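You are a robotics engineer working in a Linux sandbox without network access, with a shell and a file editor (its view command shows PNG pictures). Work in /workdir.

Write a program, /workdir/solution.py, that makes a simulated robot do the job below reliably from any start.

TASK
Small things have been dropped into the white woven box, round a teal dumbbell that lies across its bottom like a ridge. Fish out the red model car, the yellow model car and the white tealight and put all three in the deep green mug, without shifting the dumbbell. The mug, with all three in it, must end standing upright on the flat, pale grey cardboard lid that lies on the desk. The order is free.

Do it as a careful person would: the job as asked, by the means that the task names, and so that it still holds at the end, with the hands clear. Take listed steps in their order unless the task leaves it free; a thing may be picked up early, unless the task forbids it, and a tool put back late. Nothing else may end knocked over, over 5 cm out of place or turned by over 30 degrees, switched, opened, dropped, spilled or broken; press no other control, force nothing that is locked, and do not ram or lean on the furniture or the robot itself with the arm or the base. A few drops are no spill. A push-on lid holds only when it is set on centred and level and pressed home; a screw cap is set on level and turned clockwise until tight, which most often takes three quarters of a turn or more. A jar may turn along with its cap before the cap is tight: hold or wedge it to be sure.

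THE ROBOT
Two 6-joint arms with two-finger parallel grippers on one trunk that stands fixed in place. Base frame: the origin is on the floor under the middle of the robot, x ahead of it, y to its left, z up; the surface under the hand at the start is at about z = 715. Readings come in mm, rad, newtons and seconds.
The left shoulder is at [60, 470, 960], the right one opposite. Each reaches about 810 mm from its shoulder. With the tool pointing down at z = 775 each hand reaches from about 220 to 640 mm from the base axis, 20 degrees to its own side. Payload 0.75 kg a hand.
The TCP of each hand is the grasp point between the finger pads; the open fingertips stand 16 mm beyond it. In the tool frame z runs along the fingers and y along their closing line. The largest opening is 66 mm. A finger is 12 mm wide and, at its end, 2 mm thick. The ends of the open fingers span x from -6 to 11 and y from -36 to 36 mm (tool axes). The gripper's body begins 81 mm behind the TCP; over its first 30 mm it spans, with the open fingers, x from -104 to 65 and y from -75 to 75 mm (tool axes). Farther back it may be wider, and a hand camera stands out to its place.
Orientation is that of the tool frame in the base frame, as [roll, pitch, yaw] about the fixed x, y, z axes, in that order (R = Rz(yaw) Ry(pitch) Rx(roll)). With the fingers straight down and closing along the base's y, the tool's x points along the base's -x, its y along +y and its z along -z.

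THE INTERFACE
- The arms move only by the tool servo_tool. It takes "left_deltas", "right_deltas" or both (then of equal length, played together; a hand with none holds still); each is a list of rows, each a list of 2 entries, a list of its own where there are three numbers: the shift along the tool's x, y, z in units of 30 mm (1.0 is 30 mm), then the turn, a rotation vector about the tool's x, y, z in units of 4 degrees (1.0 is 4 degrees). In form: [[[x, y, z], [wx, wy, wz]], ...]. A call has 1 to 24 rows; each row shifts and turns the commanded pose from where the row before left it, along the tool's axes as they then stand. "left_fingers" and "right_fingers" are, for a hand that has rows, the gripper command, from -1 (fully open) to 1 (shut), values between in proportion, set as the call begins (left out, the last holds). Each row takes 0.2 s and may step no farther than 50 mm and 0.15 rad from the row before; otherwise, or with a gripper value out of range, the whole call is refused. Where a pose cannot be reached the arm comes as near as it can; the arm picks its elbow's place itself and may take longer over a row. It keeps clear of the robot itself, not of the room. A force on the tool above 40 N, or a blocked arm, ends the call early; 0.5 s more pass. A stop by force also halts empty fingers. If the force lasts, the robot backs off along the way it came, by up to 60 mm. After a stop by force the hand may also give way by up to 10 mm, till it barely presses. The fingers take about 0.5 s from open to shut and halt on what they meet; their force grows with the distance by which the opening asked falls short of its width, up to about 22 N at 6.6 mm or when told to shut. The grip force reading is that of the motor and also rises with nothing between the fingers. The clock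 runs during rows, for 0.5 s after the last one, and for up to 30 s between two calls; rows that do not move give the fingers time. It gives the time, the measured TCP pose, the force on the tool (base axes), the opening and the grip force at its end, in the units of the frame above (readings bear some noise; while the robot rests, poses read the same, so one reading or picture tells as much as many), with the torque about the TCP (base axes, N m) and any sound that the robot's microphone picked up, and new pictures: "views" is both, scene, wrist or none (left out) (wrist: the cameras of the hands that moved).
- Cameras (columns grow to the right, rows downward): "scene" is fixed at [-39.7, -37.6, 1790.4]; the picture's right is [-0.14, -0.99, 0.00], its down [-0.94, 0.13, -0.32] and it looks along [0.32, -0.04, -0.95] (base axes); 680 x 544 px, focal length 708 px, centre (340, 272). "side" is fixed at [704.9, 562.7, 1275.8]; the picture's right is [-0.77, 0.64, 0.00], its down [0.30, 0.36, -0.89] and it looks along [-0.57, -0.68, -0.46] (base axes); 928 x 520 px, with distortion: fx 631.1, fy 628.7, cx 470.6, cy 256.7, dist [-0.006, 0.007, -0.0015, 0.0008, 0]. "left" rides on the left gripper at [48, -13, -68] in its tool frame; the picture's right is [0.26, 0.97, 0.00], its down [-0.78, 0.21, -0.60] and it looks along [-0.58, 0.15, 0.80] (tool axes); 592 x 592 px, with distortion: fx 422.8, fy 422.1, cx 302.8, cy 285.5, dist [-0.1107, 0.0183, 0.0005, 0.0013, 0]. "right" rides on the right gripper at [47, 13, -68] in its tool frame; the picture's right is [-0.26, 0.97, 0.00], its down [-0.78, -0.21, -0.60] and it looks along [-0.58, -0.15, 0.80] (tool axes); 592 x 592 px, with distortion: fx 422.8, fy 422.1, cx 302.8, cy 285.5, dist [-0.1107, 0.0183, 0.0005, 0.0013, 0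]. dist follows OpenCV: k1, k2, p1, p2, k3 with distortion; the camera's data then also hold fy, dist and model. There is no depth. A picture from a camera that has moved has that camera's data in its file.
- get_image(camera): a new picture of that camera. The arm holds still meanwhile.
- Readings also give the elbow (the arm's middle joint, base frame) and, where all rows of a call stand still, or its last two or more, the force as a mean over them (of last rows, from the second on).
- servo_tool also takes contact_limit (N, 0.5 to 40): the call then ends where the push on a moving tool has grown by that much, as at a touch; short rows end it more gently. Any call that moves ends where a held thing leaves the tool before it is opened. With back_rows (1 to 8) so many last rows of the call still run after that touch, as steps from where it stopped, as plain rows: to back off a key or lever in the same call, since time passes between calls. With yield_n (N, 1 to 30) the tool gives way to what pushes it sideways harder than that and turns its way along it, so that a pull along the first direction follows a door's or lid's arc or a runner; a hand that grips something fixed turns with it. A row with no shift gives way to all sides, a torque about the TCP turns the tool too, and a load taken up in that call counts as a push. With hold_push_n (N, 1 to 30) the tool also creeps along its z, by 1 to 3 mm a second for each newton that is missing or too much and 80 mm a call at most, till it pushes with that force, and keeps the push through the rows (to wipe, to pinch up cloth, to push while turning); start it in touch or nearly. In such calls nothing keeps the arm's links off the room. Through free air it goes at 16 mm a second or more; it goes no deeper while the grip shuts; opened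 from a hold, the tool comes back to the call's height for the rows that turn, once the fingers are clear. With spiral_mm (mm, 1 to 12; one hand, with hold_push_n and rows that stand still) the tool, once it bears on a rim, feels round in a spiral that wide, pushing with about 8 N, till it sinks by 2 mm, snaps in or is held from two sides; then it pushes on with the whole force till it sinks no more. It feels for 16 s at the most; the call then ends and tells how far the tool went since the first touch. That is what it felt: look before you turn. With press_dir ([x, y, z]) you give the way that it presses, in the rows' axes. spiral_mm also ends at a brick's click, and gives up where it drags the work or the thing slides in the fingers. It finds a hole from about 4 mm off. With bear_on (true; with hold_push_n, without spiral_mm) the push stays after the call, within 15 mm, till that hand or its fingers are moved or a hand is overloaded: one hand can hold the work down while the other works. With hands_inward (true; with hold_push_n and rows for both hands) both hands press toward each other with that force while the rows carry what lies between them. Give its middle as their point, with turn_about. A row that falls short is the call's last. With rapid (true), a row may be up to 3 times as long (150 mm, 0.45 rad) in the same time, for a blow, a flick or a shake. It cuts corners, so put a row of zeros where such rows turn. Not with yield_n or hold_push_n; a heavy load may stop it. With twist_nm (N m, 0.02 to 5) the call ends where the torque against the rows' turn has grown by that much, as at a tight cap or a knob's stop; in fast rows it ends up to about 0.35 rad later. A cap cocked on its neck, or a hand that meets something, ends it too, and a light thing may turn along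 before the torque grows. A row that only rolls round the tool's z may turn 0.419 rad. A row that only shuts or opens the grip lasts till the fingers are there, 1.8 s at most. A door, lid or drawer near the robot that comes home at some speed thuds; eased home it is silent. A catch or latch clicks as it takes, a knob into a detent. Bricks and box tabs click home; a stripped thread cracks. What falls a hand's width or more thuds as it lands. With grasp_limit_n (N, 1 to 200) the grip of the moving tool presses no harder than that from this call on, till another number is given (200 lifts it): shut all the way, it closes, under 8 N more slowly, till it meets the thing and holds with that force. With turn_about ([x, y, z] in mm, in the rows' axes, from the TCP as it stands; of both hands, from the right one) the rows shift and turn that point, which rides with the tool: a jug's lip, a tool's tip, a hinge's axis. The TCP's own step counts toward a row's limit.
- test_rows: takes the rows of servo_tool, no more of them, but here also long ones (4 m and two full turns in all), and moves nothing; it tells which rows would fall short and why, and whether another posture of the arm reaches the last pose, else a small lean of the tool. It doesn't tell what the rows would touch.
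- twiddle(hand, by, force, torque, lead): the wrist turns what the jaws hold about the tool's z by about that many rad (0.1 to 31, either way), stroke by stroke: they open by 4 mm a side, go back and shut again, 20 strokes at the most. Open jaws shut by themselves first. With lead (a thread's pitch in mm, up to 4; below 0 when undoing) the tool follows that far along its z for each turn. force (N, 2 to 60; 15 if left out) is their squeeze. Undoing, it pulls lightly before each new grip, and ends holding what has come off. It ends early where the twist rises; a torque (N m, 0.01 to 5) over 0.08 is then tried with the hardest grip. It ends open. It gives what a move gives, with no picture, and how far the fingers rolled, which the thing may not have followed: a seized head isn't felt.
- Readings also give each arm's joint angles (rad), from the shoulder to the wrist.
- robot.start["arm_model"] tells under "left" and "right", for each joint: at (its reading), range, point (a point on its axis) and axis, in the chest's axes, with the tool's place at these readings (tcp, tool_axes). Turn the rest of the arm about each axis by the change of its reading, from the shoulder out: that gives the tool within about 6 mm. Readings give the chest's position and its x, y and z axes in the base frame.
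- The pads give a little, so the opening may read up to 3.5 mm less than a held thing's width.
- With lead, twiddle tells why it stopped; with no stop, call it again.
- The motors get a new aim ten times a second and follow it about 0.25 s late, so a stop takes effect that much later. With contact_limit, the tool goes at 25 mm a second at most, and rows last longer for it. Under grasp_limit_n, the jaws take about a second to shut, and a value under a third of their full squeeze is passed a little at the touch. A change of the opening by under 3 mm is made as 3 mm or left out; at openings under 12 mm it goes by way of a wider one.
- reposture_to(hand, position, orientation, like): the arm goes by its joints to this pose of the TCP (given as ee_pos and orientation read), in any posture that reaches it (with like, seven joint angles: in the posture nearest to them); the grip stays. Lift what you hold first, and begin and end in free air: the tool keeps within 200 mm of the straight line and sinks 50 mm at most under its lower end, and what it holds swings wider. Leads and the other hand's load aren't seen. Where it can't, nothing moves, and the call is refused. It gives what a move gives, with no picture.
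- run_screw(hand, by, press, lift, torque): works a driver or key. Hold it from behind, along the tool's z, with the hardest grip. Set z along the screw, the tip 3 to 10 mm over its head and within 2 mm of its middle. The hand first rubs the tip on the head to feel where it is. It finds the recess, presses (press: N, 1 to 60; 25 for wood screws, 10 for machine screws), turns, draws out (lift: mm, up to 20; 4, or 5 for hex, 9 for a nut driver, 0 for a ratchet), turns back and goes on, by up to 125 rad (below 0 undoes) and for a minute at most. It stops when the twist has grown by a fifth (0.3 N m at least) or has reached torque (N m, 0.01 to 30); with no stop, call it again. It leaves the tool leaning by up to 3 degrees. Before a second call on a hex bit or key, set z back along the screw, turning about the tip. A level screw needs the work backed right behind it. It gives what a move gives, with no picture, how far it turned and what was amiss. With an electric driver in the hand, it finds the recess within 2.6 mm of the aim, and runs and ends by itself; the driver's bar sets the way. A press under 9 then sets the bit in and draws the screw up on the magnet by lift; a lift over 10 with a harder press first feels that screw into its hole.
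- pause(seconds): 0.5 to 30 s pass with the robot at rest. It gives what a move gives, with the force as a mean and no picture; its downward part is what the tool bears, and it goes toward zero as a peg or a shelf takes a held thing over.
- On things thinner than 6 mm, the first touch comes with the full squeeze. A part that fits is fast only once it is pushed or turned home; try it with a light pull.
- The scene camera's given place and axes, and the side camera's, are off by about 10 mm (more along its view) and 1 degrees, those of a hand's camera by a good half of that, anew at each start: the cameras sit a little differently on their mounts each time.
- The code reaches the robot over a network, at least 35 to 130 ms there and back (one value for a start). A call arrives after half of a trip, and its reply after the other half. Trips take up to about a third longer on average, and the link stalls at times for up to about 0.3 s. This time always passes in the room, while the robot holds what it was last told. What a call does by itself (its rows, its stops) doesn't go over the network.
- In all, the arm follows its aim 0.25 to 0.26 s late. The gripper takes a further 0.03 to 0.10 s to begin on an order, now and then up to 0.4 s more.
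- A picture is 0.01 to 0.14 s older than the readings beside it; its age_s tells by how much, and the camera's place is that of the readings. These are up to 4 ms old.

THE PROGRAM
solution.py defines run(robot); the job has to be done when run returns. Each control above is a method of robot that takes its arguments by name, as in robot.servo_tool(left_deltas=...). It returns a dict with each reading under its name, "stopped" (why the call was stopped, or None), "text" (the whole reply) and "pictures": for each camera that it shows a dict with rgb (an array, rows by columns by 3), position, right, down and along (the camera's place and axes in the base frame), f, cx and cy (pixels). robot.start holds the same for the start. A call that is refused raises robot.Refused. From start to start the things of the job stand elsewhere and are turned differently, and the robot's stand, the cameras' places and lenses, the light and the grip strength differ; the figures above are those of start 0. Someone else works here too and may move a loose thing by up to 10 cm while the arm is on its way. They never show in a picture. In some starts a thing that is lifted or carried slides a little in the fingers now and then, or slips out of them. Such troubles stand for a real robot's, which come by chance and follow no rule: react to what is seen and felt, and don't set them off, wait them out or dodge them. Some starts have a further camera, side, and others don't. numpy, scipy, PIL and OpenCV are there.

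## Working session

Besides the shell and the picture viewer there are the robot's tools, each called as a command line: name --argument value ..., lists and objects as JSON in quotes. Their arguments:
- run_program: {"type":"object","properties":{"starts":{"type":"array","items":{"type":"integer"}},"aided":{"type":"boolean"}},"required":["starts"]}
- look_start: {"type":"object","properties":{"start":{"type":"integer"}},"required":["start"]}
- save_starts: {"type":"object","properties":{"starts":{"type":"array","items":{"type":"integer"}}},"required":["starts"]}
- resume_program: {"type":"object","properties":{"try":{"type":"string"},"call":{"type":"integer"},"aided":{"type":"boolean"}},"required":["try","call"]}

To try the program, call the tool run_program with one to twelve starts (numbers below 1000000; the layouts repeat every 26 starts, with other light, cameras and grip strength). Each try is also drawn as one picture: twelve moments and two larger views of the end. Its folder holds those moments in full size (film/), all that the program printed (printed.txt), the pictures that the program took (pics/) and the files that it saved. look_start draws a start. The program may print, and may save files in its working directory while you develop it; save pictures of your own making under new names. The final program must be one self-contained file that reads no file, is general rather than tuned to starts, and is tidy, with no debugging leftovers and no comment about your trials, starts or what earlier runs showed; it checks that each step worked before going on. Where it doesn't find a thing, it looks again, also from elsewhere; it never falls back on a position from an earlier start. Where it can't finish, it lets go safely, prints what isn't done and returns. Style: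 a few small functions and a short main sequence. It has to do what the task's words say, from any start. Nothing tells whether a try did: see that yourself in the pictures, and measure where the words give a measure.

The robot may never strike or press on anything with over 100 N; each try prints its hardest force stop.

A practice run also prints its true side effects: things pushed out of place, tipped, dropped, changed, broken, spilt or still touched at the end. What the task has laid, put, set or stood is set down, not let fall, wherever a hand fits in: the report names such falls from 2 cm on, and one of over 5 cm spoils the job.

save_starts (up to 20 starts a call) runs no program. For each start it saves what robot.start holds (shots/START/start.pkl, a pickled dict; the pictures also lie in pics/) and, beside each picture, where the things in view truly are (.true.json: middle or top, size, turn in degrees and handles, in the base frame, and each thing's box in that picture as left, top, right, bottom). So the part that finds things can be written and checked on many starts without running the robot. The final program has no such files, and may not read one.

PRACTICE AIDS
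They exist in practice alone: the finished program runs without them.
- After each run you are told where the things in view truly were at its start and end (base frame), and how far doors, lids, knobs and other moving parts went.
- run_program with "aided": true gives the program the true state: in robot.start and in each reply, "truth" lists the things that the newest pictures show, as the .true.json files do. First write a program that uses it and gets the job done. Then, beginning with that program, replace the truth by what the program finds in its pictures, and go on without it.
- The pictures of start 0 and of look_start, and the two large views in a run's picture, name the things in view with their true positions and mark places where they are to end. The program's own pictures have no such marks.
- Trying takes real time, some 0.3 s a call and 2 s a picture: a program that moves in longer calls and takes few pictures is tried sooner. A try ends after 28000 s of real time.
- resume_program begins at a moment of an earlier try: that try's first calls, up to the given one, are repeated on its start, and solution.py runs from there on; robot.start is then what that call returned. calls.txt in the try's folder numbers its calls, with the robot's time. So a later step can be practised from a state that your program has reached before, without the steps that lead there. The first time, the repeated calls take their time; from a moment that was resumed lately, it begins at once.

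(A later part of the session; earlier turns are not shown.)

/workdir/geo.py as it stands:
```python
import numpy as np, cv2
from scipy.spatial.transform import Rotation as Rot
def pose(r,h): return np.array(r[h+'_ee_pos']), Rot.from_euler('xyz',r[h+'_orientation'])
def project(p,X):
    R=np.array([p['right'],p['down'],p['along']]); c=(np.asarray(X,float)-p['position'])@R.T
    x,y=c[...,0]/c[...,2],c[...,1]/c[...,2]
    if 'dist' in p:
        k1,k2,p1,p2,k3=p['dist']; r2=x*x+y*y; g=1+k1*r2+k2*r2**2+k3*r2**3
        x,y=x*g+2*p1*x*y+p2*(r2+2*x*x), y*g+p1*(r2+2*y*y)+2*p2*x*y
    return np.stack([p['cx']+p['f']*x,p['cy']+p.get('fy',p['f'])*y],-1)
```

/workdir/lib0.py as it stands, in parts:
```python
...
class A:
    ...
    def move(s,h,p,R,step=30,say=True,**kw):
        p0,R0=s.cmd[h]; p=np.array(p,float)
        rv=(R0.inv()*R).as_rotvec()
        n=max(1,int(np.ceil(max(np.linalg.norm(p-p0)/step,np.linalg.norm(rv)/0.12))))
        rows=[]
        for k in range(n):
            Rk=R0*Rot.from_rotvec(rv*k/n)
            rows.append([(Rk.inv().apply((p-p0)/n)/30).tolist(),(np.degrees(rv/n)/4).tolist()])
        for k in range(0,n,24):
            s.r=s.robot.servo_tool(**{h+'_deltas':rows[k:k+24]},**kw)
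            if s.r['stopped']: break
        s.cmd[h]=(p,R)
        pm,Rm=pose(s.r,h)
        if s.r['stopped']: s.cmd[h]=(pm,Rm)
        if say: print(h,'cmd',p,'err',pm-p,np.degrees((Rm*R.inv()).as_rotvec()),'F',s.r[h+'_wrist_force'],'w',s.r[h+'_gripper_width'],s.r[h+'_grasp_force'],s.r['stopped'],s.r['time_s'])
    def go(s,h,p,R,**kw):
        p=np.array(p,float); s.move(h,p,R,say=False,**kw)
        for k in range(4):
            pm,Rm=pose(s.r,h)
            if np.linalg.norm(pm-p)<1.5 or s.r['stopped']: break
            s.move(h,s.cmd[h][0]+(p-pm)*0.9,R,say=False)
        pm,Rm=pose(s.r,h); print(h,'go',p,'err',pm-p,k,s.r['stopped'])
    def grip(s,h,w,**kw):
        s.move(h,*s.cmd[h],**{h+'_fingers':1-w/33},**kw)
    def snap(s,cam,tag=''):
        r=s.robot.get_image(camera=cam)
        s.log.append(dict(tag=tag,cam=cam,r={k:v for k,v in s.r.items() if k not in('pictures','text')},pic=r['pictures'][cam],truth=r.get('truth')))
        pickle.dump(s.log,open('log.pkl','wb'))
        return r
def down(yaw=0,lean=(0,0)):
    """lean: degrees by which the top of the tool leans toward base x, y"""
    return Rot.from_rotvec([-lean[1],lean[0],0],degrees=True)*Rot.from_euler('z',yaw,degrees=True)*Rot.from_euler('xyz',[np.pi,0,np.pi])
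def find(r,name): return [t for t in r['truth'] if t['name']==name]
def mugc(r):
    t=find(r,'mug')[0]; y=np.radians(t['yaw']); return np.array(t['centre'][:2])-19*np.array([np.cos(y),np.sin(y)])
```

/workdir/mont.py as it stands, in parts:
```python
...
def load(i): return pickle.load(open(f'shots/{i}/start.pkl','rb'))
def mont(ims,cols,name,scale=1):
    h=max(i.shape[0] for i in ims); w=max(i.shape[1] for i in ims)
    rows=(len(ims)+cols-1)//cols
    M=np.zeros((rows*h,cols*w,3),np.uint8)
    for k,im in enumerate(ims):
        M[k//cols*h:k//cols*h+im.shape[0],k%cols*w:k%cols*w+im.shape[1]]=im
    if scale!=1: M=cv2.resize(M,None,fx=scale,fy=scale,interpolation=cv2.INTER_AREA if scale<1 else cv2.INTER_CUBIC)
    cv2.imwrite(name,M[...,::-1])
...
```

View /workdir/tmp/m.png

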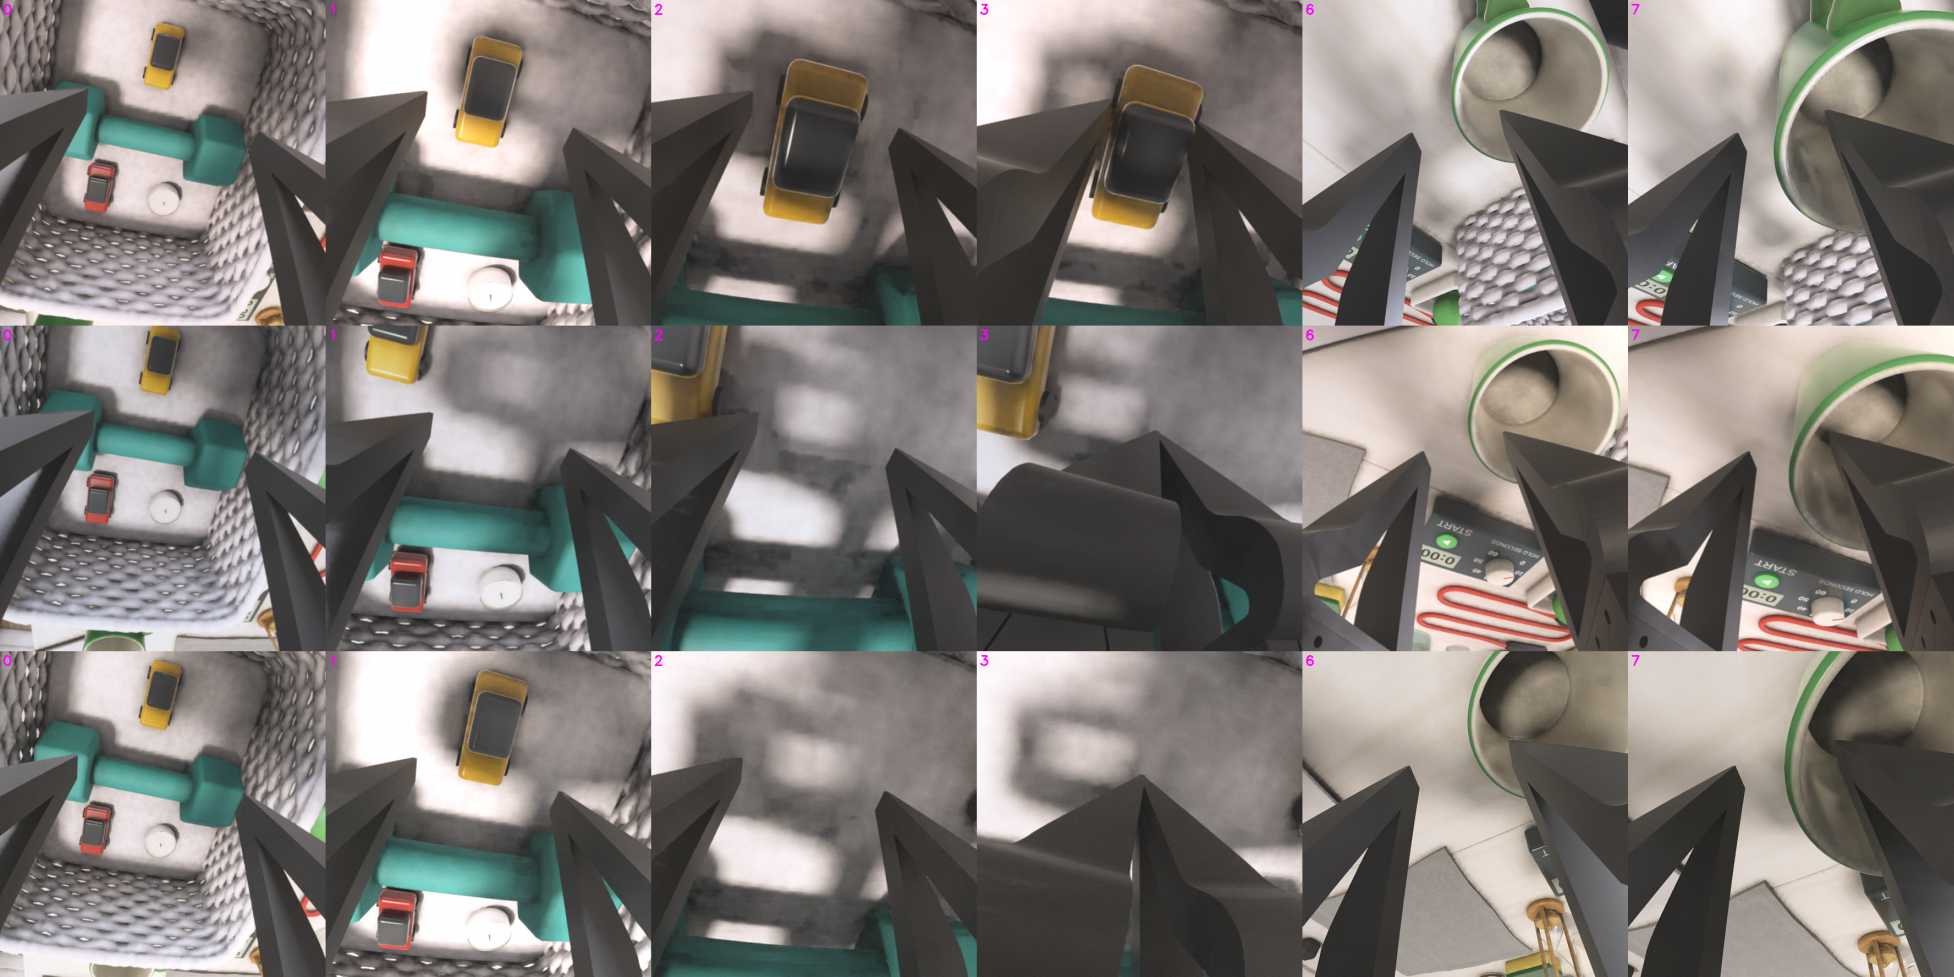

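```bash
cd /workdir
sed -i 's/if say: print(/if say: say_(/; s/pm,Rm=pose(s.r,h); print(h/pm,Rm=pose(s.r,h); say_(h/' lib0.py
sed -i '3a def say_(*a): print(*a,file=open("say.txt","a"))' lib0.py
cat lib0.py > solution.py; cat >> solution.py <<'E'
def run(robot):
    a=A(robot); h='left'; out=[]
    box=np.array(find(a.r,'woven box')[0]['centre'])*[1,1,0]; mug=np.r_[mugc(a.r),0]
    a.move('right',[250,-550,1000],down(0)); a.move('left',[250,550,1000],down(0)); a.snap('scene')
    for p,yaw,lean in [((-60,0,1000),0,(0,0)),((-20,0,930),0,(10,0)),((0,60,950),-90,(0,-10)),((0,0,950),-90,(0,-20)),((40,40,950),-135,(-10,-10)),((60,0,950),-180,(-10,0)),((0,40,900),-90,(0,0)),((0,-40,950),90,(0,10)),((0,-40,900),90,(0,20)),((-30,-40,950),45,(10,10))]:
        a.move(h,box+p,down(yaw,lean)); a.snap(h,'cal')
    for w in (50,36,20,8): a.grip(h,w); a.grip(h,w); a.snap(h,'fin')
    R=down(90,(0,15)); z=R.apply([0,0,1]); a.grip(h,56)
    for k in range(3):
        tgt=np.array(find(a.r,'tealight')[0]['centre'])+[0,0,12]
        R=down(90,(-8,15)); z=R.apply([0,0,1])
        a.go(h,tgt-z*(120,50,0)[k],R,step=15); a.snap(h,'tea')
    a.grip(h,0); a.grip(h,0); a.snap(h,'tea')
    a.go(h,tgt-z*170,R); a.snap(h,'held')
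    for p,yaw,lean in [((380,250,900),-90,(0,0)),((380,250,960),-90,(0,0)),((380,250,900),0,(0,0)),((380,250,900),90,(0,0)),((380,150,900),90,(0,15)),((380,150,900),90,(15,0)),((380,150,900),0,(-15,0)),((480,150,900),0,(0,0)),((280,150,900),0,(0,0)),((280,0,900),0,(0,0)),((300,-100,900),-65,(-8,18)),((300,-50,900),-65,(-8,18))]:
        a.move(h,p,down(yaw,lean),say=False); out.append((h,{k:v for k,v in a.r.items() if k not in('pictures','text')}))
    a.move('left',[250,550,1000],down(0))
    h='right'
    for p,yaw,lean in [((0,-40,900),0,(0,0)),((0,-40,900),60,(0,-10)),((0,-40,880),-60,(0,-10)),((0,-40,900),120,(0,-20)),((0,-250,950),0,(10,0)),((0,-250,900),90,(0,10))]:
        a.move(h,mug+p,down(yaw,lean)); a.snap(h,'cal')
    for w in (50,36,20,8): a.grip(h,w); a.grip(h,w); a.snap(h,'fin')
    pickle.dump(out,open('out.pkl','wb'))
E
```

```text
(no output)
```

run_program --starts '[0,4,8]' --aided true

```text
start 0: the program ran to its end; ended at 129 s after 98 calls; force stops 0; side effects: tealight is still touched; picture: runs/006_start0/film.png
truly, at the start (base frame, mm): model car middle [330.0, 230.0, 738.0], turned -90.0 degrees; mug middle [268.0, -151.0, 762.0], turned -110.0 degrees; model car middle [290.0, 70.0, 738.0], turned -90.0 degrees; tealight middle [370.0, 70.0, 731.0], turned -90.0 degrees; box lid middle [302.0, -384.0, 721.0], turned -11.0 degrees; dumbbell middle [330.0, 150.0, 756.0], turned 0.0 degrees; woven box middle [330.0, 150.0, 782.0], turned -90.0 degrees; model car rear wheels middle [290.0, 89.0, 729.0], turned to -0.0 degrees (shut 0.0, open 360.0); model car front wheels middle [290.0, 51.0, 729.0], turned to -0.0 degrees (shut 0.0, open 360.0); model car front wheels middle [330.0, 211.0, 729.0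], turned to -0.0 degrees (shut 0.0, open 360.0); model car rear wheels middle [330.0, 249.0, 729.0], turned to -0.0 degrees (shut 0.0, open 360.0); timer dial middle [525.0, -15.0, 759.0], turned to 0.0 degrees (shut 0.0, open 270.0); massage ball middle [560.0, 140.0, 752.0], turned -90.0 degrees; start key middle [507.0, -95.0, 751.0], slid to -0.0 (shut 0.0, open 2.0); massage ball middle [560.0, 220.0, 752.0], turned -90.0 degrees; hourglass middle [635.0, -155.0, 777.0], turned -90.0 degrees
truly, at the end (base frame, mm): model car middle [330.0, 230.0, 738.0], turned -90.0 degrees; mug middle [268.0, -151.0, 762.0], turned -110.0 degrees; model car middle [290.0, 70.0, 738.0], turned -90.0 degrees; tealight middle [251.0, 548.0, 988.0], turned 171.0 degrees; box lid middle [302.0, -384.0, 721.0], turned -11.0 degrees; dumbbell middle [330.0, 150.0, 756.0], turned 0.0 degrees; face cloth middle [611.0, -371.0, 718.0], its own corners [[456.0, -213.0, 718.0], [453.0, -515.0, 718.0], [757.0, -523.0, 718.0], [759.0, -221.0, 718.0]], 100% lying open; start key middle [507.0, -95.0, 751.0], slid to -0.0 (shut 0.0, open 2.0); model car rear wheels middle [330.0, 249.0, 729.0], turned to 0.0 degrees (shut 0.0, open 360.0); left pedal middle [620.0, -638.0, 896.0], turned to -0.0 degrees (shut 0.0, open 360.0); dumbbell middle [580.0, 450.0, 741.0], turned -6.0 degrees; model car front wheels middle [330.0, 211.0, 729.0], turned to 0.0 degrees (shut 0.0, open 360.0); hourglass middle [635.0, -155.0, 777.0], turned -90.0 degrees; stretch timer middle [520.0, -50.0, 733.0], turned -90.0 degrees
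truly, parts that move: model car rear wheels turns from 0 (shut) to 360 (open) degrees: -0 at the start, -0 to -0 on the way, 0 at the end; model car front wheels turns from 0 (shut) to 360 (open) degrees: -0 at the start, -0 to -0 on the way, 0 at the end; model car front wheels turns from 0 (shut) to 360 (open) degrees: -0 at the start, -0 to -0 on the way, 0 at the end; model car rear wheels turns from 0 (shut) to 360 (open) degrees: -0 at the start, -0 to -0 on the way, 0 at the end; timer dial turns from 0 (shut) to 270 (open) degrees: 0 at the start, 0 to 0 on the way, 0 at the end; start key slides from 0 (shut) to 2 (open) mm: -0 at the start, -0 to -0 on the way, -0 at the end; left pedal turns from 0 (shut) to 360 (open) degrees: -0 at the start, -0 to -0 on the way, -0 at the end; model car rear wheels turns from 0 (shut) to 360 (open) degrees: -0 at the start, -0 to -0 on the way, 0 at the end

start 4: the program ran to its end; ended at 123 s after 95 calls; force stops 0; side effects: tealight is still touched; picture: runs/006_start4/film.png
truly, at the start (base frame, mm): model car middle [380.0, 230.0, 738.0], turned -90.0 degrees; mug middle [320.0, -162.0, 762.0], turned -91.0 degrees; model car middle [340.0, 70.0, 738.0], turned -90.0 degrees; tealight middle [420.0, 70.0, 731.0], turned -90.0 degrees; box lid middle [364.0, -353.0, 721.0], turned 94.0 degrees; dumbbell middle [380.0, 150.0, 756.0], turned 0.0 degrees; woven box middle [380.0, 150.0, 782.0], turned -90.0 degrees; model car rear wheels middle [340.0, 89.0, 729.0], turned to -0.0 degrees (shut 0.0, open 360.0); model car front wheels middle [340.0, 51.0, 729.0], turned to -0.0 degrees (shut 0.0, open 360.0); model car front wheels middle [380.0, 211.0, 729.0], turned to -0.0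 degrees (shut 0.0, open 360.0); model car rear wheels middle [380.0, 249.0, 729.0], turned to -0.0 degrees (shut 0.0, open 360.0); timer dial middle [574.0, -16.0, 759.0], turned to 0.0 degrees (shut 0.0, open 270.0); massage ball middle [610.0, 140.0, 752.0], turned -90.0 degrees; massage ball middle [610.0, 220.0, 752.0], turned -90.0 degrees; stretch timer middle [570.0, -50.0, 733.0], turned -90.0 degrees; start key middle [557.0, -95.0, 751.0], slid to -0.0 (shut 0.0, open 2.0)
truly, at the end (base frame, mm): model car middle [380.0, 230.0, 738.0], turned -90.0 degrees; mug middle [320.0, -162.0, 762.0], turned -91.0 degrees; model car middle [340.0, 70.0, 738.0], turned -90.0 degrees; tealight middle [253.0, 549.0, 988.0], turned -180.0 degrees; box lid middle [364.0, -353.0, 721.0], turned 94.0 degrees; dumbbell middle [380.0, 150.0, 756.0], turned 0.0 degrees; face cloth middle [661.0, -371.0, 718.0], its own corners [[506.0, -213.0, 718.0], [503.0, -515.0, 718.0], [807.0, -523.0, 718.0], [809.0, -221.0, 718.0]], 100% lying open; start key middle [557.0, -95.0, 751.0], slid to -0.0 (shut 0.0, open 2.0); model car rear wheels middle [380.0, 249.0, 729.0], turned to -0.1 degrees (shut 0.0, open 360.0); left pedal middle [670.0, -638.0, 896.0], turned to -0.0 degrees (shut 0.0, open 360.0)
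truly, parts that move: model car rear wheels turns from 0 (shut) to 360 (open) degrees: -0 at the start, -0.1 to -0 on the way, -0.1 at the end; model car front wheels turns from 0 (shut) to 360 (open) degrees: -0 at the start, -0.1 to -0 on the way, -0.1 at the end; model car front wheels turns from 0 (shut) to 360 (open) degrees: -0 at the start, -0.1 to -0 on the way, -0.1 at the end; model car rear wheels turns from 0 (shut) to 360 (open) degrees: -0 at the start, -0.1 to -0 on the way, -0.1 at the end; timer dial turns from 0 (shut) to 270 (open) degrees: 0 at the start, 0 to 0 on the way, 0 at the end; start key slides from 0 (shut) to 2 (open) mm: -0 at the start, -0 to -0 on the way, -0 at the end; model car rear wheels turns from 0 (shut) to 360 (open) degrees: -0 at the start, -0.1 to -0 on the way, -0.1 at the end; left pedal turns from 0 (shut) to 360 (open) degrees: -0 at the start, -0 to -0 on the way, -0 at the end

start 8: the program ran to its end; ended at 128 s after 100 calls; force stops 0; side effects: tealight on the floor; picture: runs/006_start8/film.png
truly, at the start (base frame, mm): model car middle [430.0, 230.0, 738.0], turned -90.0 degrees; mug middle [349.0, -132.0, 762.0], turned -76.0 degrees; model car middle [390.0, 70.0, 738.0], turned -90.0 degrees; tealight middle [470.0, 70.0, 731.0], turned -90.0 degrees; box lid middle [413.0, -311.0, 721.0], turned 85.0 degrees; dumbbell middle [430.0, 150.0, 756.0], turned 0.0 degrees; woven box middle [430.0, 150.0, 782.0], turned -90.0 degrees; start key middle [607.0, -95.0, 751.0], slid to -0.0 (shut 0.0, open 2.0); model car front wheels middle [390.0, 51.0, 729.0], turned to -0.0 degrees (shut 0.0, open 360.0); model car rear wheels middle [390.0, 89.0, 729.0], turned to -0.0 degrees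 (shut 0.0, open 360.0); stretch timer middle [620.0, -50.0, 733.0], turned -90.0 degrees; timer dial middle [625.0, -15.0, 759.0], turned to 0.0 degrees (shut 0.0, open 270.0); model car front wheels middle [430.0, 211.0, 729.0], turned to -0.0 degrees (shut 0.0, open 360.0); model car rear wheels middle [430.0, 249.0, 729.0], turned to -0.0 degrees (shut 0.0, open 360.0); hourglass middle [735.0, -155.0, 777.0], turned -90.0 degrees
truly, at the end (base frame, mm): model car middle [431.0, 230.0, 738.0], turned -90.0 degrees; mug middle [349.0, -132.0, 762.0], turned -76.0 degrees; model car middle [391.0, 70.0, 738.0], turned -90.0 degrees; tealight middle [457.0, -465.0, 19.0], turned 108.0 degrees; box lid middle [413.0, -311.0, 721.0], turned 85.0 degrees; dumbbell middle [431.0, 150.0, 756.0], turned 0.0 degrees; start key middle [607.0, -95.0, 751.0], slid to -0.0 (shut 0.0, open 2.0); face cloth middle [711.0, -371.0, 718.0], its own corners [[556.0, -213.0, 718.0], [553.0, -515.0, 718.0], [857.0, -523.0, 718.0], [859.0, -221.0, 718.0]], 100% lying open; model car rear wheels middle [431.0, 249.0, 729.0], turned to -5.9 degrees (shut 0.0, open 360.0)
truly, parts that move: start key slides from 0 (shut) to 2 (open) mm: -0 at the start, -0 to -0 on the way, -0 at the end; model car front wheels turns from 0 (shut) to 360 (open) degrees: -0 at the start, -5.9 to -0 on the way, -5.9 at the end; model car rear wheels turns from 0 (shut) to 360 (open) degrees: -0 at the start, -5.9 to -0 on the way, -5.9 at the end; timer dial turns from 0 (shut) to 270 (open) degrees: 0 at the start, 0 to 0 on the way, 0 at the end; model car front wheels turns from 0 (shut) to 360 (open) degrees: -0 at the start, -5.9 to -0 on the way, -5.9 at the end; model car rear wheels turns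 from 0 (shut) to 360 (open) degrees: -0 at the start, -5.9 to -0 on the way, -5.9 at the end; model car rear wheels turns from 0 (shut) to 360 (open) degrees: -0 at the start, -5.9 to -0 on the way, -5.9 at the end; model car rear wheels turns from 0 (shut) to 360 (open) degrees: -6.2 at the start, -6.2 to -6.2 on the way, -6.2 at the end
```

```bash
cd /workdir; python3 - <<'E'
import pickle
from geo import *; from mont import *
np.set_printoptions(precision=1,suppress=True)
for s in (0,4,8):
  out=pickle.load(open(f'runs/006_start{s}/out.pkl','rb')); print('start',s)
  for k,(h,r) in enumerate(out):
    p,R=pose(r,h)
    c=[t for t in r['truth'] if t['name']=='tealight'][0]; print(R.inv().apply(c['centre']-p).round().astype(int),c['tilt'],r['left_gripper_width'],end='; ')
  print()
E
grep -n stopped runs/006_start*/say.txt | cut -c1-250; python3 - <<'E'
import pickle
from geo import *; from mont import *
log=pickle.load(open(f'runs/006_start0/log.pkl','rb'))
ims=[]
for k in (1,3,6,9,15,16,17,18,20,21,22,23):
    l=log[k]; im=lab(l['pic']['rgb'],k)
    for t in l['truth']:
        if t['name'] in('tealight','model car','mug'):
            c=np.array(t['centre']); c[2]=t['foot_top_z'][1]
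            if t['name']=='mug':
                y=np.radians(t['yaw']); c[:2]-=19*np.array([np.cos(y),np.sin(y)])
            u=project(l['pic'],c); cv2.drawMarker(im,tuple(int(v) for v in u),(255,0,255),cv2.MARKER_CROSS,20,2)
    ims.append(im)
mont(ims,6,'tmp/m.png',0.55)
E
```

```text
start 0
[0 0 9] 13 36.9; [ 1  1 10] 13 36.9; [-3  4 10] 16 36.9; [-7  0 10] 17 36.9; [-6  1  9] 5 36.9; [-7 -1  8] 25 36.9; [-5  4 10] 30 36.9; [-4  4 10] 16 36.9; [-5  5  9] 16 36.9; [-5  5  9] 16 36.9; [ 1  4 10] 33 36.9; [ 1  4 10] 32 36.9; 
start 4
[-6  1 11] 15 37.0; [-5  1 11] 15 37.0; [-7  1 10] 18 37.0; [-5 -1 11] 16 37.0; [-5  0 11] 7 37.0; [-6 -1 11] 26 37.0; [-7 -2 10] 31 37.0; [-7  0 11] 18 36.6; [-7 -1 10] 17 37.0; [-7 -1  9] 18 36.6; [-7 -1 11] 35 36.6; [-7  0 11] 33 36.6; 
start 8
[ 0 -3 14] 22 36.4; [-1 -3 14] 23 36.4; [ 4 -2 17] 15 36.4; [ 2  3 16] 12 36.4; [ 2 -1 13] 5 36.4; [ 3  3 13] 22 36.4; [ 5  4 19] 27 36.4; [ 2  0 17] 14 36.4; [ 6  1 20] 10 36.4; [-36 -50 886] 91 0.0; [-22  -8 950] 90 0.0; [-143  -31  961] 90 0.0; 
```

View /workdir/tmp/m.png

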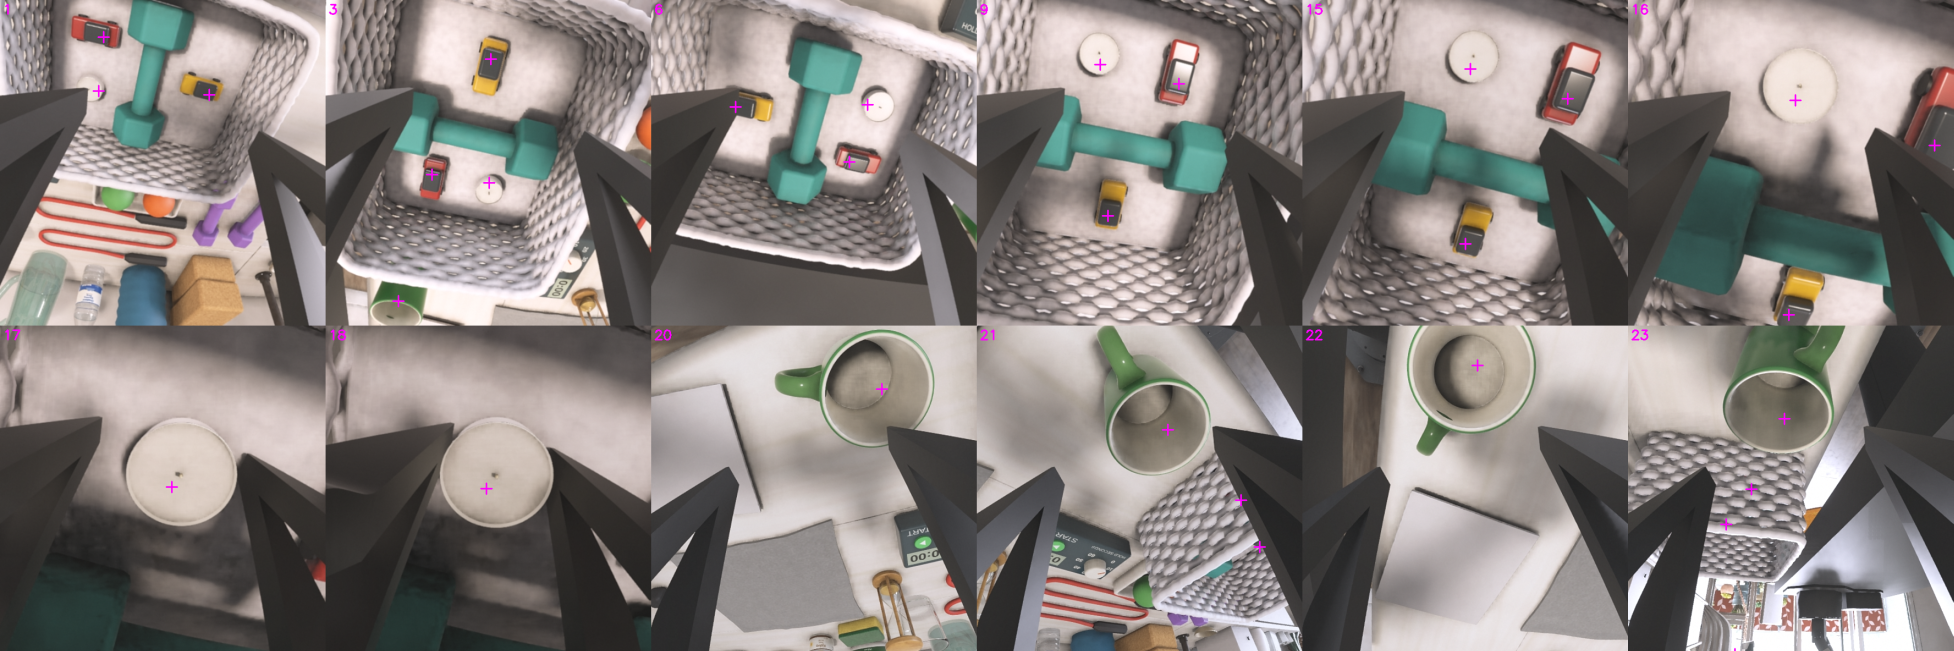

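```bash
cd /workdir; cat >> geo.py <<'E'
def fk(m,q,chest=(0,0,960)):
    p=np.array(m['tcp'],float); R=np.array(m['tool_axes']).T
    for j in range(6,-1,-1):
        ax=np.array(m['axis'][j]); n=np.linalg.norm(ax)
        if n<.5: continue
        Q=Rot.from_rotvec(ax/n*(q[j]-m['at'][j])).as_matrix()
        p=Q@(p-m['point'][j])+m['point'][j]; R=Q@R
    return p+chest,R
E
python3 - <<'E'
import pickle
from geo import *; from mont import *
from scipy.optimize import least_squares
np.set_printoptions(precision=1,suppress=True,linewidth=200)
for s in (0,4):
  out=pickle.load(open(f'runs/006_start{s}/out.pkl','rb')); m=load(s)['arm_model']['left']
  log=pickle.load(open(f'runs/006_start{s}/log.pkl','rb'))
  D=[(np.array(r['left_joint angles']),np.array([t for t in r['truth'] if t['name']=='tealight'][0]['centre']),r) for h,r in out]
  D+=[(np.array(l['r']['left_joint angles']),np.array([t for t in l['truth'] if t['name']=='tealight'][0]['centre']),l['r']) for l in log[18:]]
  print('fk vs read',np.abs([fk(m,q)[0]-r['left_ee_pos'] for q,c,r in D]).max(0))
  def res(x):
    o=[]
    for q,c,r in D[:16]:
        p,R=fk(m,q+np.radians(x[:7])); o.append(p+R@x[7:10]-c)
    return np.r_[np.ravel(o),x[:7]*.05]
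  r=least_squares(res,np.zeros(10)); print(r.x); print(r.fun[:-7].reshape(-1,3).T)
E
```

```text
fk vs read [0.4 0.6 0.6]
[-0.5  0.1  0.  -0.1  0.2  0.7  0.  -3.5  0.3  9.3]
[[-0.8 -1.5  0.1 -1.1  0.5 -0.9 -0.9  0.2 -1.4  0.4  0.7  0.9  1.4 -0.2 -1.1 -1.8]
 [-0.1 -1.1 -0.2 -0.8  0.6 -0.3  0.6  1.4 -1.2 -1.5 -1.6 -1.2  0.7  0.3  1.8  1. ]
 [-0.9  0.3 -0.   0.2 -0.  -0.3 -0.7 -0.3 -0.4 -0.  -0.1 -0.2  0.7  0.2  1.2  1.1]]
fk vs read [0.6 0.4 0.7]
[ 0.4  0.1 -0.  -0.4 -1.2  0.4  0.  -5.5  0.  11.7]
[[-0.1 -0.1 -0.3 -0.1 -0.3 -0.1  0.3 -0.6 -0.1 -0.1 -0.9 -0.7  1.3  0.1  1.1  0.7]
 [ 1.  -0.4 -0.2  0.6 -0.2  0.1  0.9 -0.   0.5  0.   0.1 -0.4  0.2 -0.3  1.3  0.2]
 [ 0.2  0.2 -0.2  0.7  0.8  0.3 -0.3  1.  -0.5 -1.  -0.5  0.   0.1 -0.  -0.2 -0.2]]
```

```bash
cd /workdir
python3 - <<'E'
import pickle
from geo import *; from mont import *
ims=[]
for s in (0,4,8):
  log=pickle.load(open(f'runs/006_start{s}/log.pkl','rb'))
  for k,n in ((2,0),(7,0),(9,0),(15,0),(4,0),(5,1),(7,2),(9,2)):
    l=log[k]; T=sorted([t for t in l['truth'] if t['name']=='model car'],key=lambda t:t['centre'][1])+[t for t in l['truth'] if t['name']=='tealight']
    c=np.array(T[n]['centre']); u=project(l['pic'],c); d=np.linalg.norm(c-l['pic']['position']); w=int(423*100/d)
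    ims.append(cv2.resize(cv2.getRectSubPix(l['pic']['rgb'],(w,w),tuple(u)),(240,240),interpolation=cv2.INTER_CUBIC))
mont(ims,8,'tmp/m.png')
E
```

```text
(no output)
```

View /workdir/tmp/m.png

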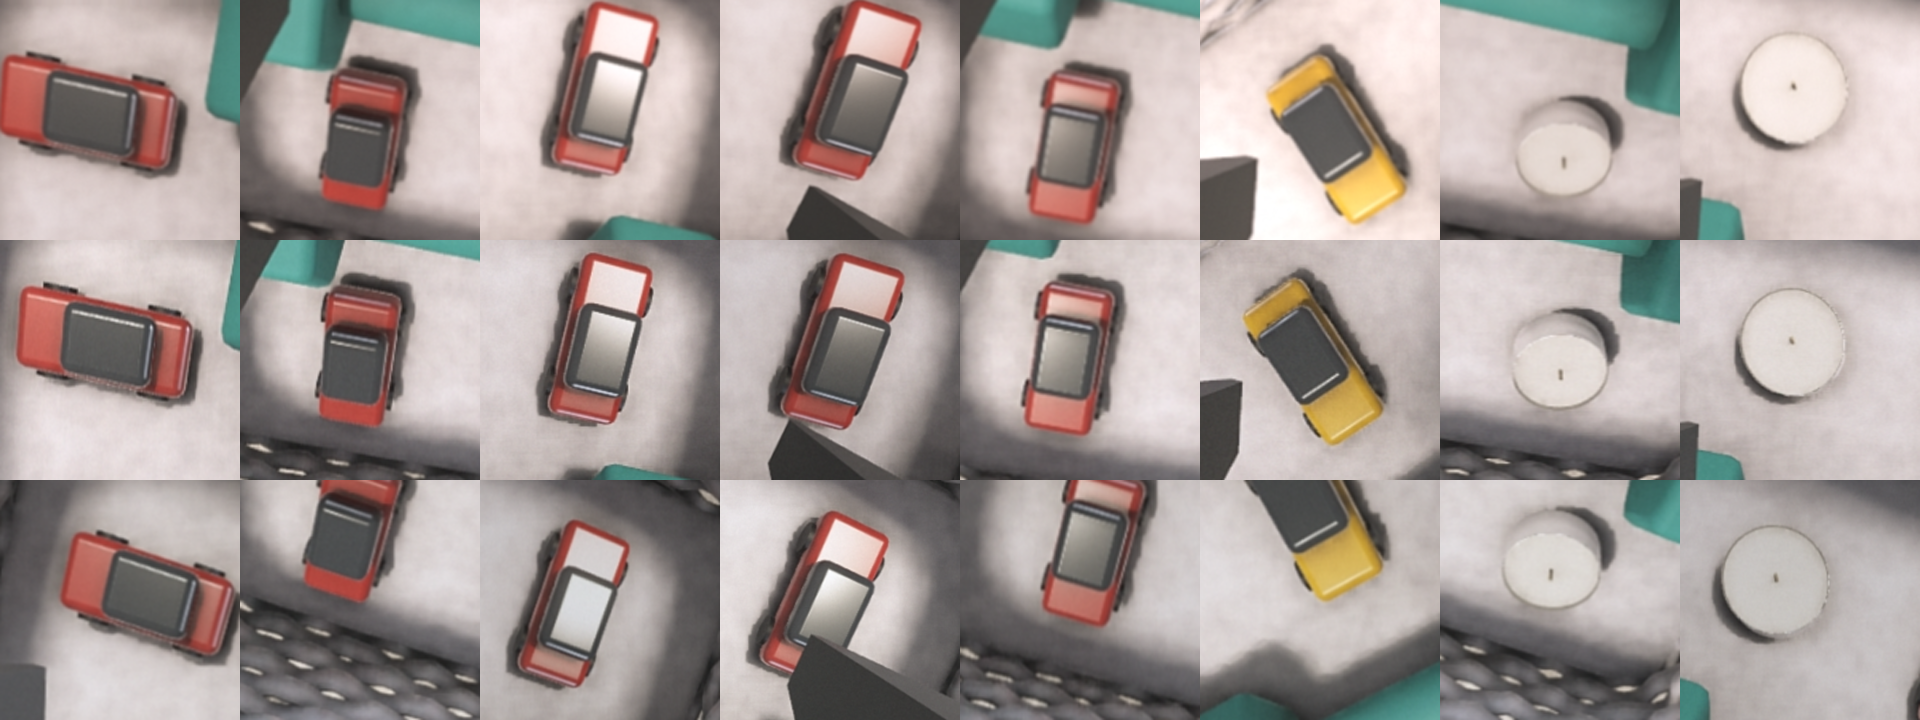

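```bash
cd /workdir; cat > ba.py <<'E'
import pickle,sys,itertools,time
from geo import *; from mont import *
from scipy.optimize import least_squares
np.set_printoptions(precision=2,suppress=True,linewidth=200)
def norm(p,uv):
    K=np.array([[p['f'],0,p['cx']],[0,p.get('fy',p['f']),p['cy']],[0,0,1]])
    x=cv2.undistortPointsIter(np.asarray(uv,float).reshape(-1,1,2),K,np.array(p.get('dist',np.zeros(5))),None,None,(3,20,1e-6)).reshape(-1,2)
    x=np.c_[x,np.ones(len(x))]; return x/np.linalg.norm(x,axis=1)[:,None]
def feats(p):
    g=cv2.createCLAHE(2,(4,4)).apply(cv2.cvtColor(p['rgb'],cv2.COLOR_RGB2GRAY))
    k,d=cv2.SIFT_create(2000,contrastThreshold=0.02,enable_precise_upscale=True).detectAndCompute(g,None)
    d=np.sqrt(d/d.sum(1,keepdims=True))
    return np.array([a.pt for a in k])+.5,d
def matches(V):
    F=[feats(l['pic']) for l in V]; M=[]
    for i,j in itertools.combinations(range(len(V)),2):
        m=[a for a,b in cv2.BFMatcher().knnMatch(F[i][1],F[j][1],2) if a.distance<.75*b.distance]
        if not m: continue
        a=F[i][0][[x.queryIdx for x in m]]; b=F[j][0][[x.trainIdx for x in m]]
        ok=np.linalg.norm(a-b,axis=1)>3
        if ok.sum(): M+=[(i,j,x,y) for x,y in zip(norm(V[i]['pic'],a[ok]),norm(V[j]['pic'],b[ok]))]
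    return [np.array(x) for x in zip(*M)]
def cams(V,m,x,free=None):
    P=[];R=[]
    for k,l in enumerate(V):
        q=np.array(l['r'][l['cam']+'_joint angles']); p0,R0=fk(m,q); p1,R1=fk(m,q+np.radians(np.r_[x[:2],0,x[2:6]]))
        D=R1@R0.T; pic=l['pic']; C=D@np.array([pic['right'],pic['down'],pic['along']]).T
        p=p1+D@(pic['position']-p0)+C@x[6:9]; C=C@Rot.from_rotvec(np.radians(x[9:12])).as_matrix()
        if free is not None: p=p+free[k,:3]; C=Rot.from_rotvec(np.radians(free[k,3:])).as_matrix()@C
        P.append(p);R.append(C)
    return np.array(P),np.array(R)
def epi(P,R,M):
    i,j,a,b=M; a=np.einsum('nij,nj->ni',R[i],a); b=np.einsum('nij,nj->ni',R[j],b); t=P[j]-P[i]
    na=np.cross(t,a); nb=np.cross(t,b)
    return 423*(na*b).sum(1)/np.sqrt((na**2).sum(1)+(nb**2).sum(1))
def calib(V,m,M):
    x=np.zeros(12); sig=np.r_[[1.5]*6,[4]*3,[2]*3]
    for c in (15,5,2,1):
        f=lambda x:np.r_[(lambda e:c*np.sign(e)*np.sqrt(np.log1p((e/c)**2)))(epi(*cams(V,m,x),M)),x/sig*2]
        x=least_squares(f,x).x
    return x
if __name__=='__main__':
  for s in (0,4,8):
    log=pickle.load(open(f'runs/006_start{s}/log.pkl','rb'))
    for h in('left','right'):
        V=[l for l in log if l['tag']=='cal' and l['cam']==h]; m=load(s)['arm_model'][h]
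        t=time.time(); M=matches(V); x=calib(V,m,M); e=epi(*cams(V,m,x),M); ok=abs(e)<3
        print(s,h,len(e),ok.sum(),'rms %.2f'%e[ok].std(),x,'%.1fs'%(time.time()-t))
        M2=[a[abs(e)<5] for a in M]; n=len(V)
        r=least_squares(lambda y:np.r_[epi(*cams(V,m,x,y.reshape(n,6)),M2),(y.reshape(n,6)/[2,2,2,.5,.5,.5]).ravel()],np.zeros(6*n),loss='soft_l1',f_scale=.7)
        e=r.fun[:-6*n]; print('   free rms %.2f'%e[abs(e)<3].std(),'per-view dev',r.x.reshape(n,6).std(0),np.bincount(np.r_[M2[0],M2[1]]))
E
python3 ba.py
```

```text
0 left 2316 1035 rms 0.88 [ 0.   -0.16 -0.21 -0.82  1.62  0.21 -2.68  0.97  6.64  0.56 -0.02  0.46] 5.3s
   free rms 0.90 per-view dev [0.84 0.7  0.47 0.11 0.17 0.09] [173 240 330 221 172 130 237 278 235 220]
0 right 303 71 rms 0.99 [-0.    0.39 -1.13  0.69 -0.52  0.94  1.59 -0.8  -1.41  0.71 -0.36  1.36] 2.8s
   free rms 0.88 per-view dev [0.54 0.31 0.55 0.16 0.2  0.11] [17 42 11 46  7 31]
4 left 2130 876 rms 0.96 [ 0.    0.64 -0.37 -1.34  0.69  0.23 -0.74  3.57  3.04  0.2   0.1   0.06] 5.4s
   free rms 0.93 per-view dev [0.97 0.39 0.49 0.08 0.23 0.11] [153 212 250 199 156 106 194 231 196 209]
4 right 344 73 rms 1.03 [ 0.    0.62  0.43  1.86 -2.05 -1.98 -4.65  0.2   0.84  0.25  1.91 -1.61] 10.8s
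   free rms 0.91 per-view dev [0.65 0.41 0.73 0.17 0.16 0.3 ] [19 41 16 40  3 47]
8 left 2371 1078 rms 1.01 [-0.    0.44  0.27  5.1  -0.18  1.03 -0.07  7.65 11.73  0.29  1.19 -0.87] 6.9s
   free rms 0.97 per-view dev [0.78 0.59 0.63 0.16 0.18 0.13] [173 297 339 268 188 160 229 244 209 213]
8 right 364 70 rms 0.96 [-0.    0.97 -0.59 -0.7  -2.71  0.31 -4.88 12.32  4.57  0.45  0.02  2.06] 3.1s
   free rms 0.73 per-view dev [0.59 0.65 0.99 0.19 0.23 0.3 ] [12 45 12 50 10 31]
```

```bash
cd /workdir
python3 - <<'E'
from ba import *
ims=[]
for s in (0,8):
    log=pickle.load(open(f'runs/006_start{s}/log.pkl','rb'))
    V=[l for l in log if l['tag']=='cal' and l['cam']=='left']; m=load(s)['arm_model']['left']
    x=calib(V,m,matches(V)); W=log[1:11]+log[15:17]; P,R=cams(W,m,x)
    row=[]
    for k in (1,3,5,6,8,10,11):
        l=W[k]; pic=dict(l['pic'],position=P[k],right=R[k][:,0],down=R[k][:,1],along=R[k][:,2]); im=l['pic']['rgb'].copy()
        c=np.array([t for t in l['truth'] if t['name']=='tealight'][0]['centre']); c[2]=740
        a=np.radians(np.arange(0,360,15)); u=project(pic,c+19*np.c_[np.cos(a),np.sin(a),0*a]); d=np.linalg.norm(c-P[k]); w=int(423*70/d)
        u0=u.mean(0); cr=cv2.resize(cv2.getRectSubPix(im,(w,w),tuple(u0-.5)),(270,270),interpolation=cv2.INTER_CUBIC)
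        for v in u: cv2.circle(cr,tuple(((v-u0)*270/w+135).astype(int).tolist()),1,(255,0,0),-1)
        ims.append(cr)
for s in (0,8):
    log=pickle.load(open(f'runs/006_start{s}/log.pkl','rb'))
    for k in (25,26,27,28,29,13,14): ims.append(cv2.resize((255*(log[k]['pic']['rgb'][100:400,150:450]/255)**.6).astype(np.uint8),(270,270)))
mont(ims,7,'tmp/m.png')
E
```

```text
(no output)
```

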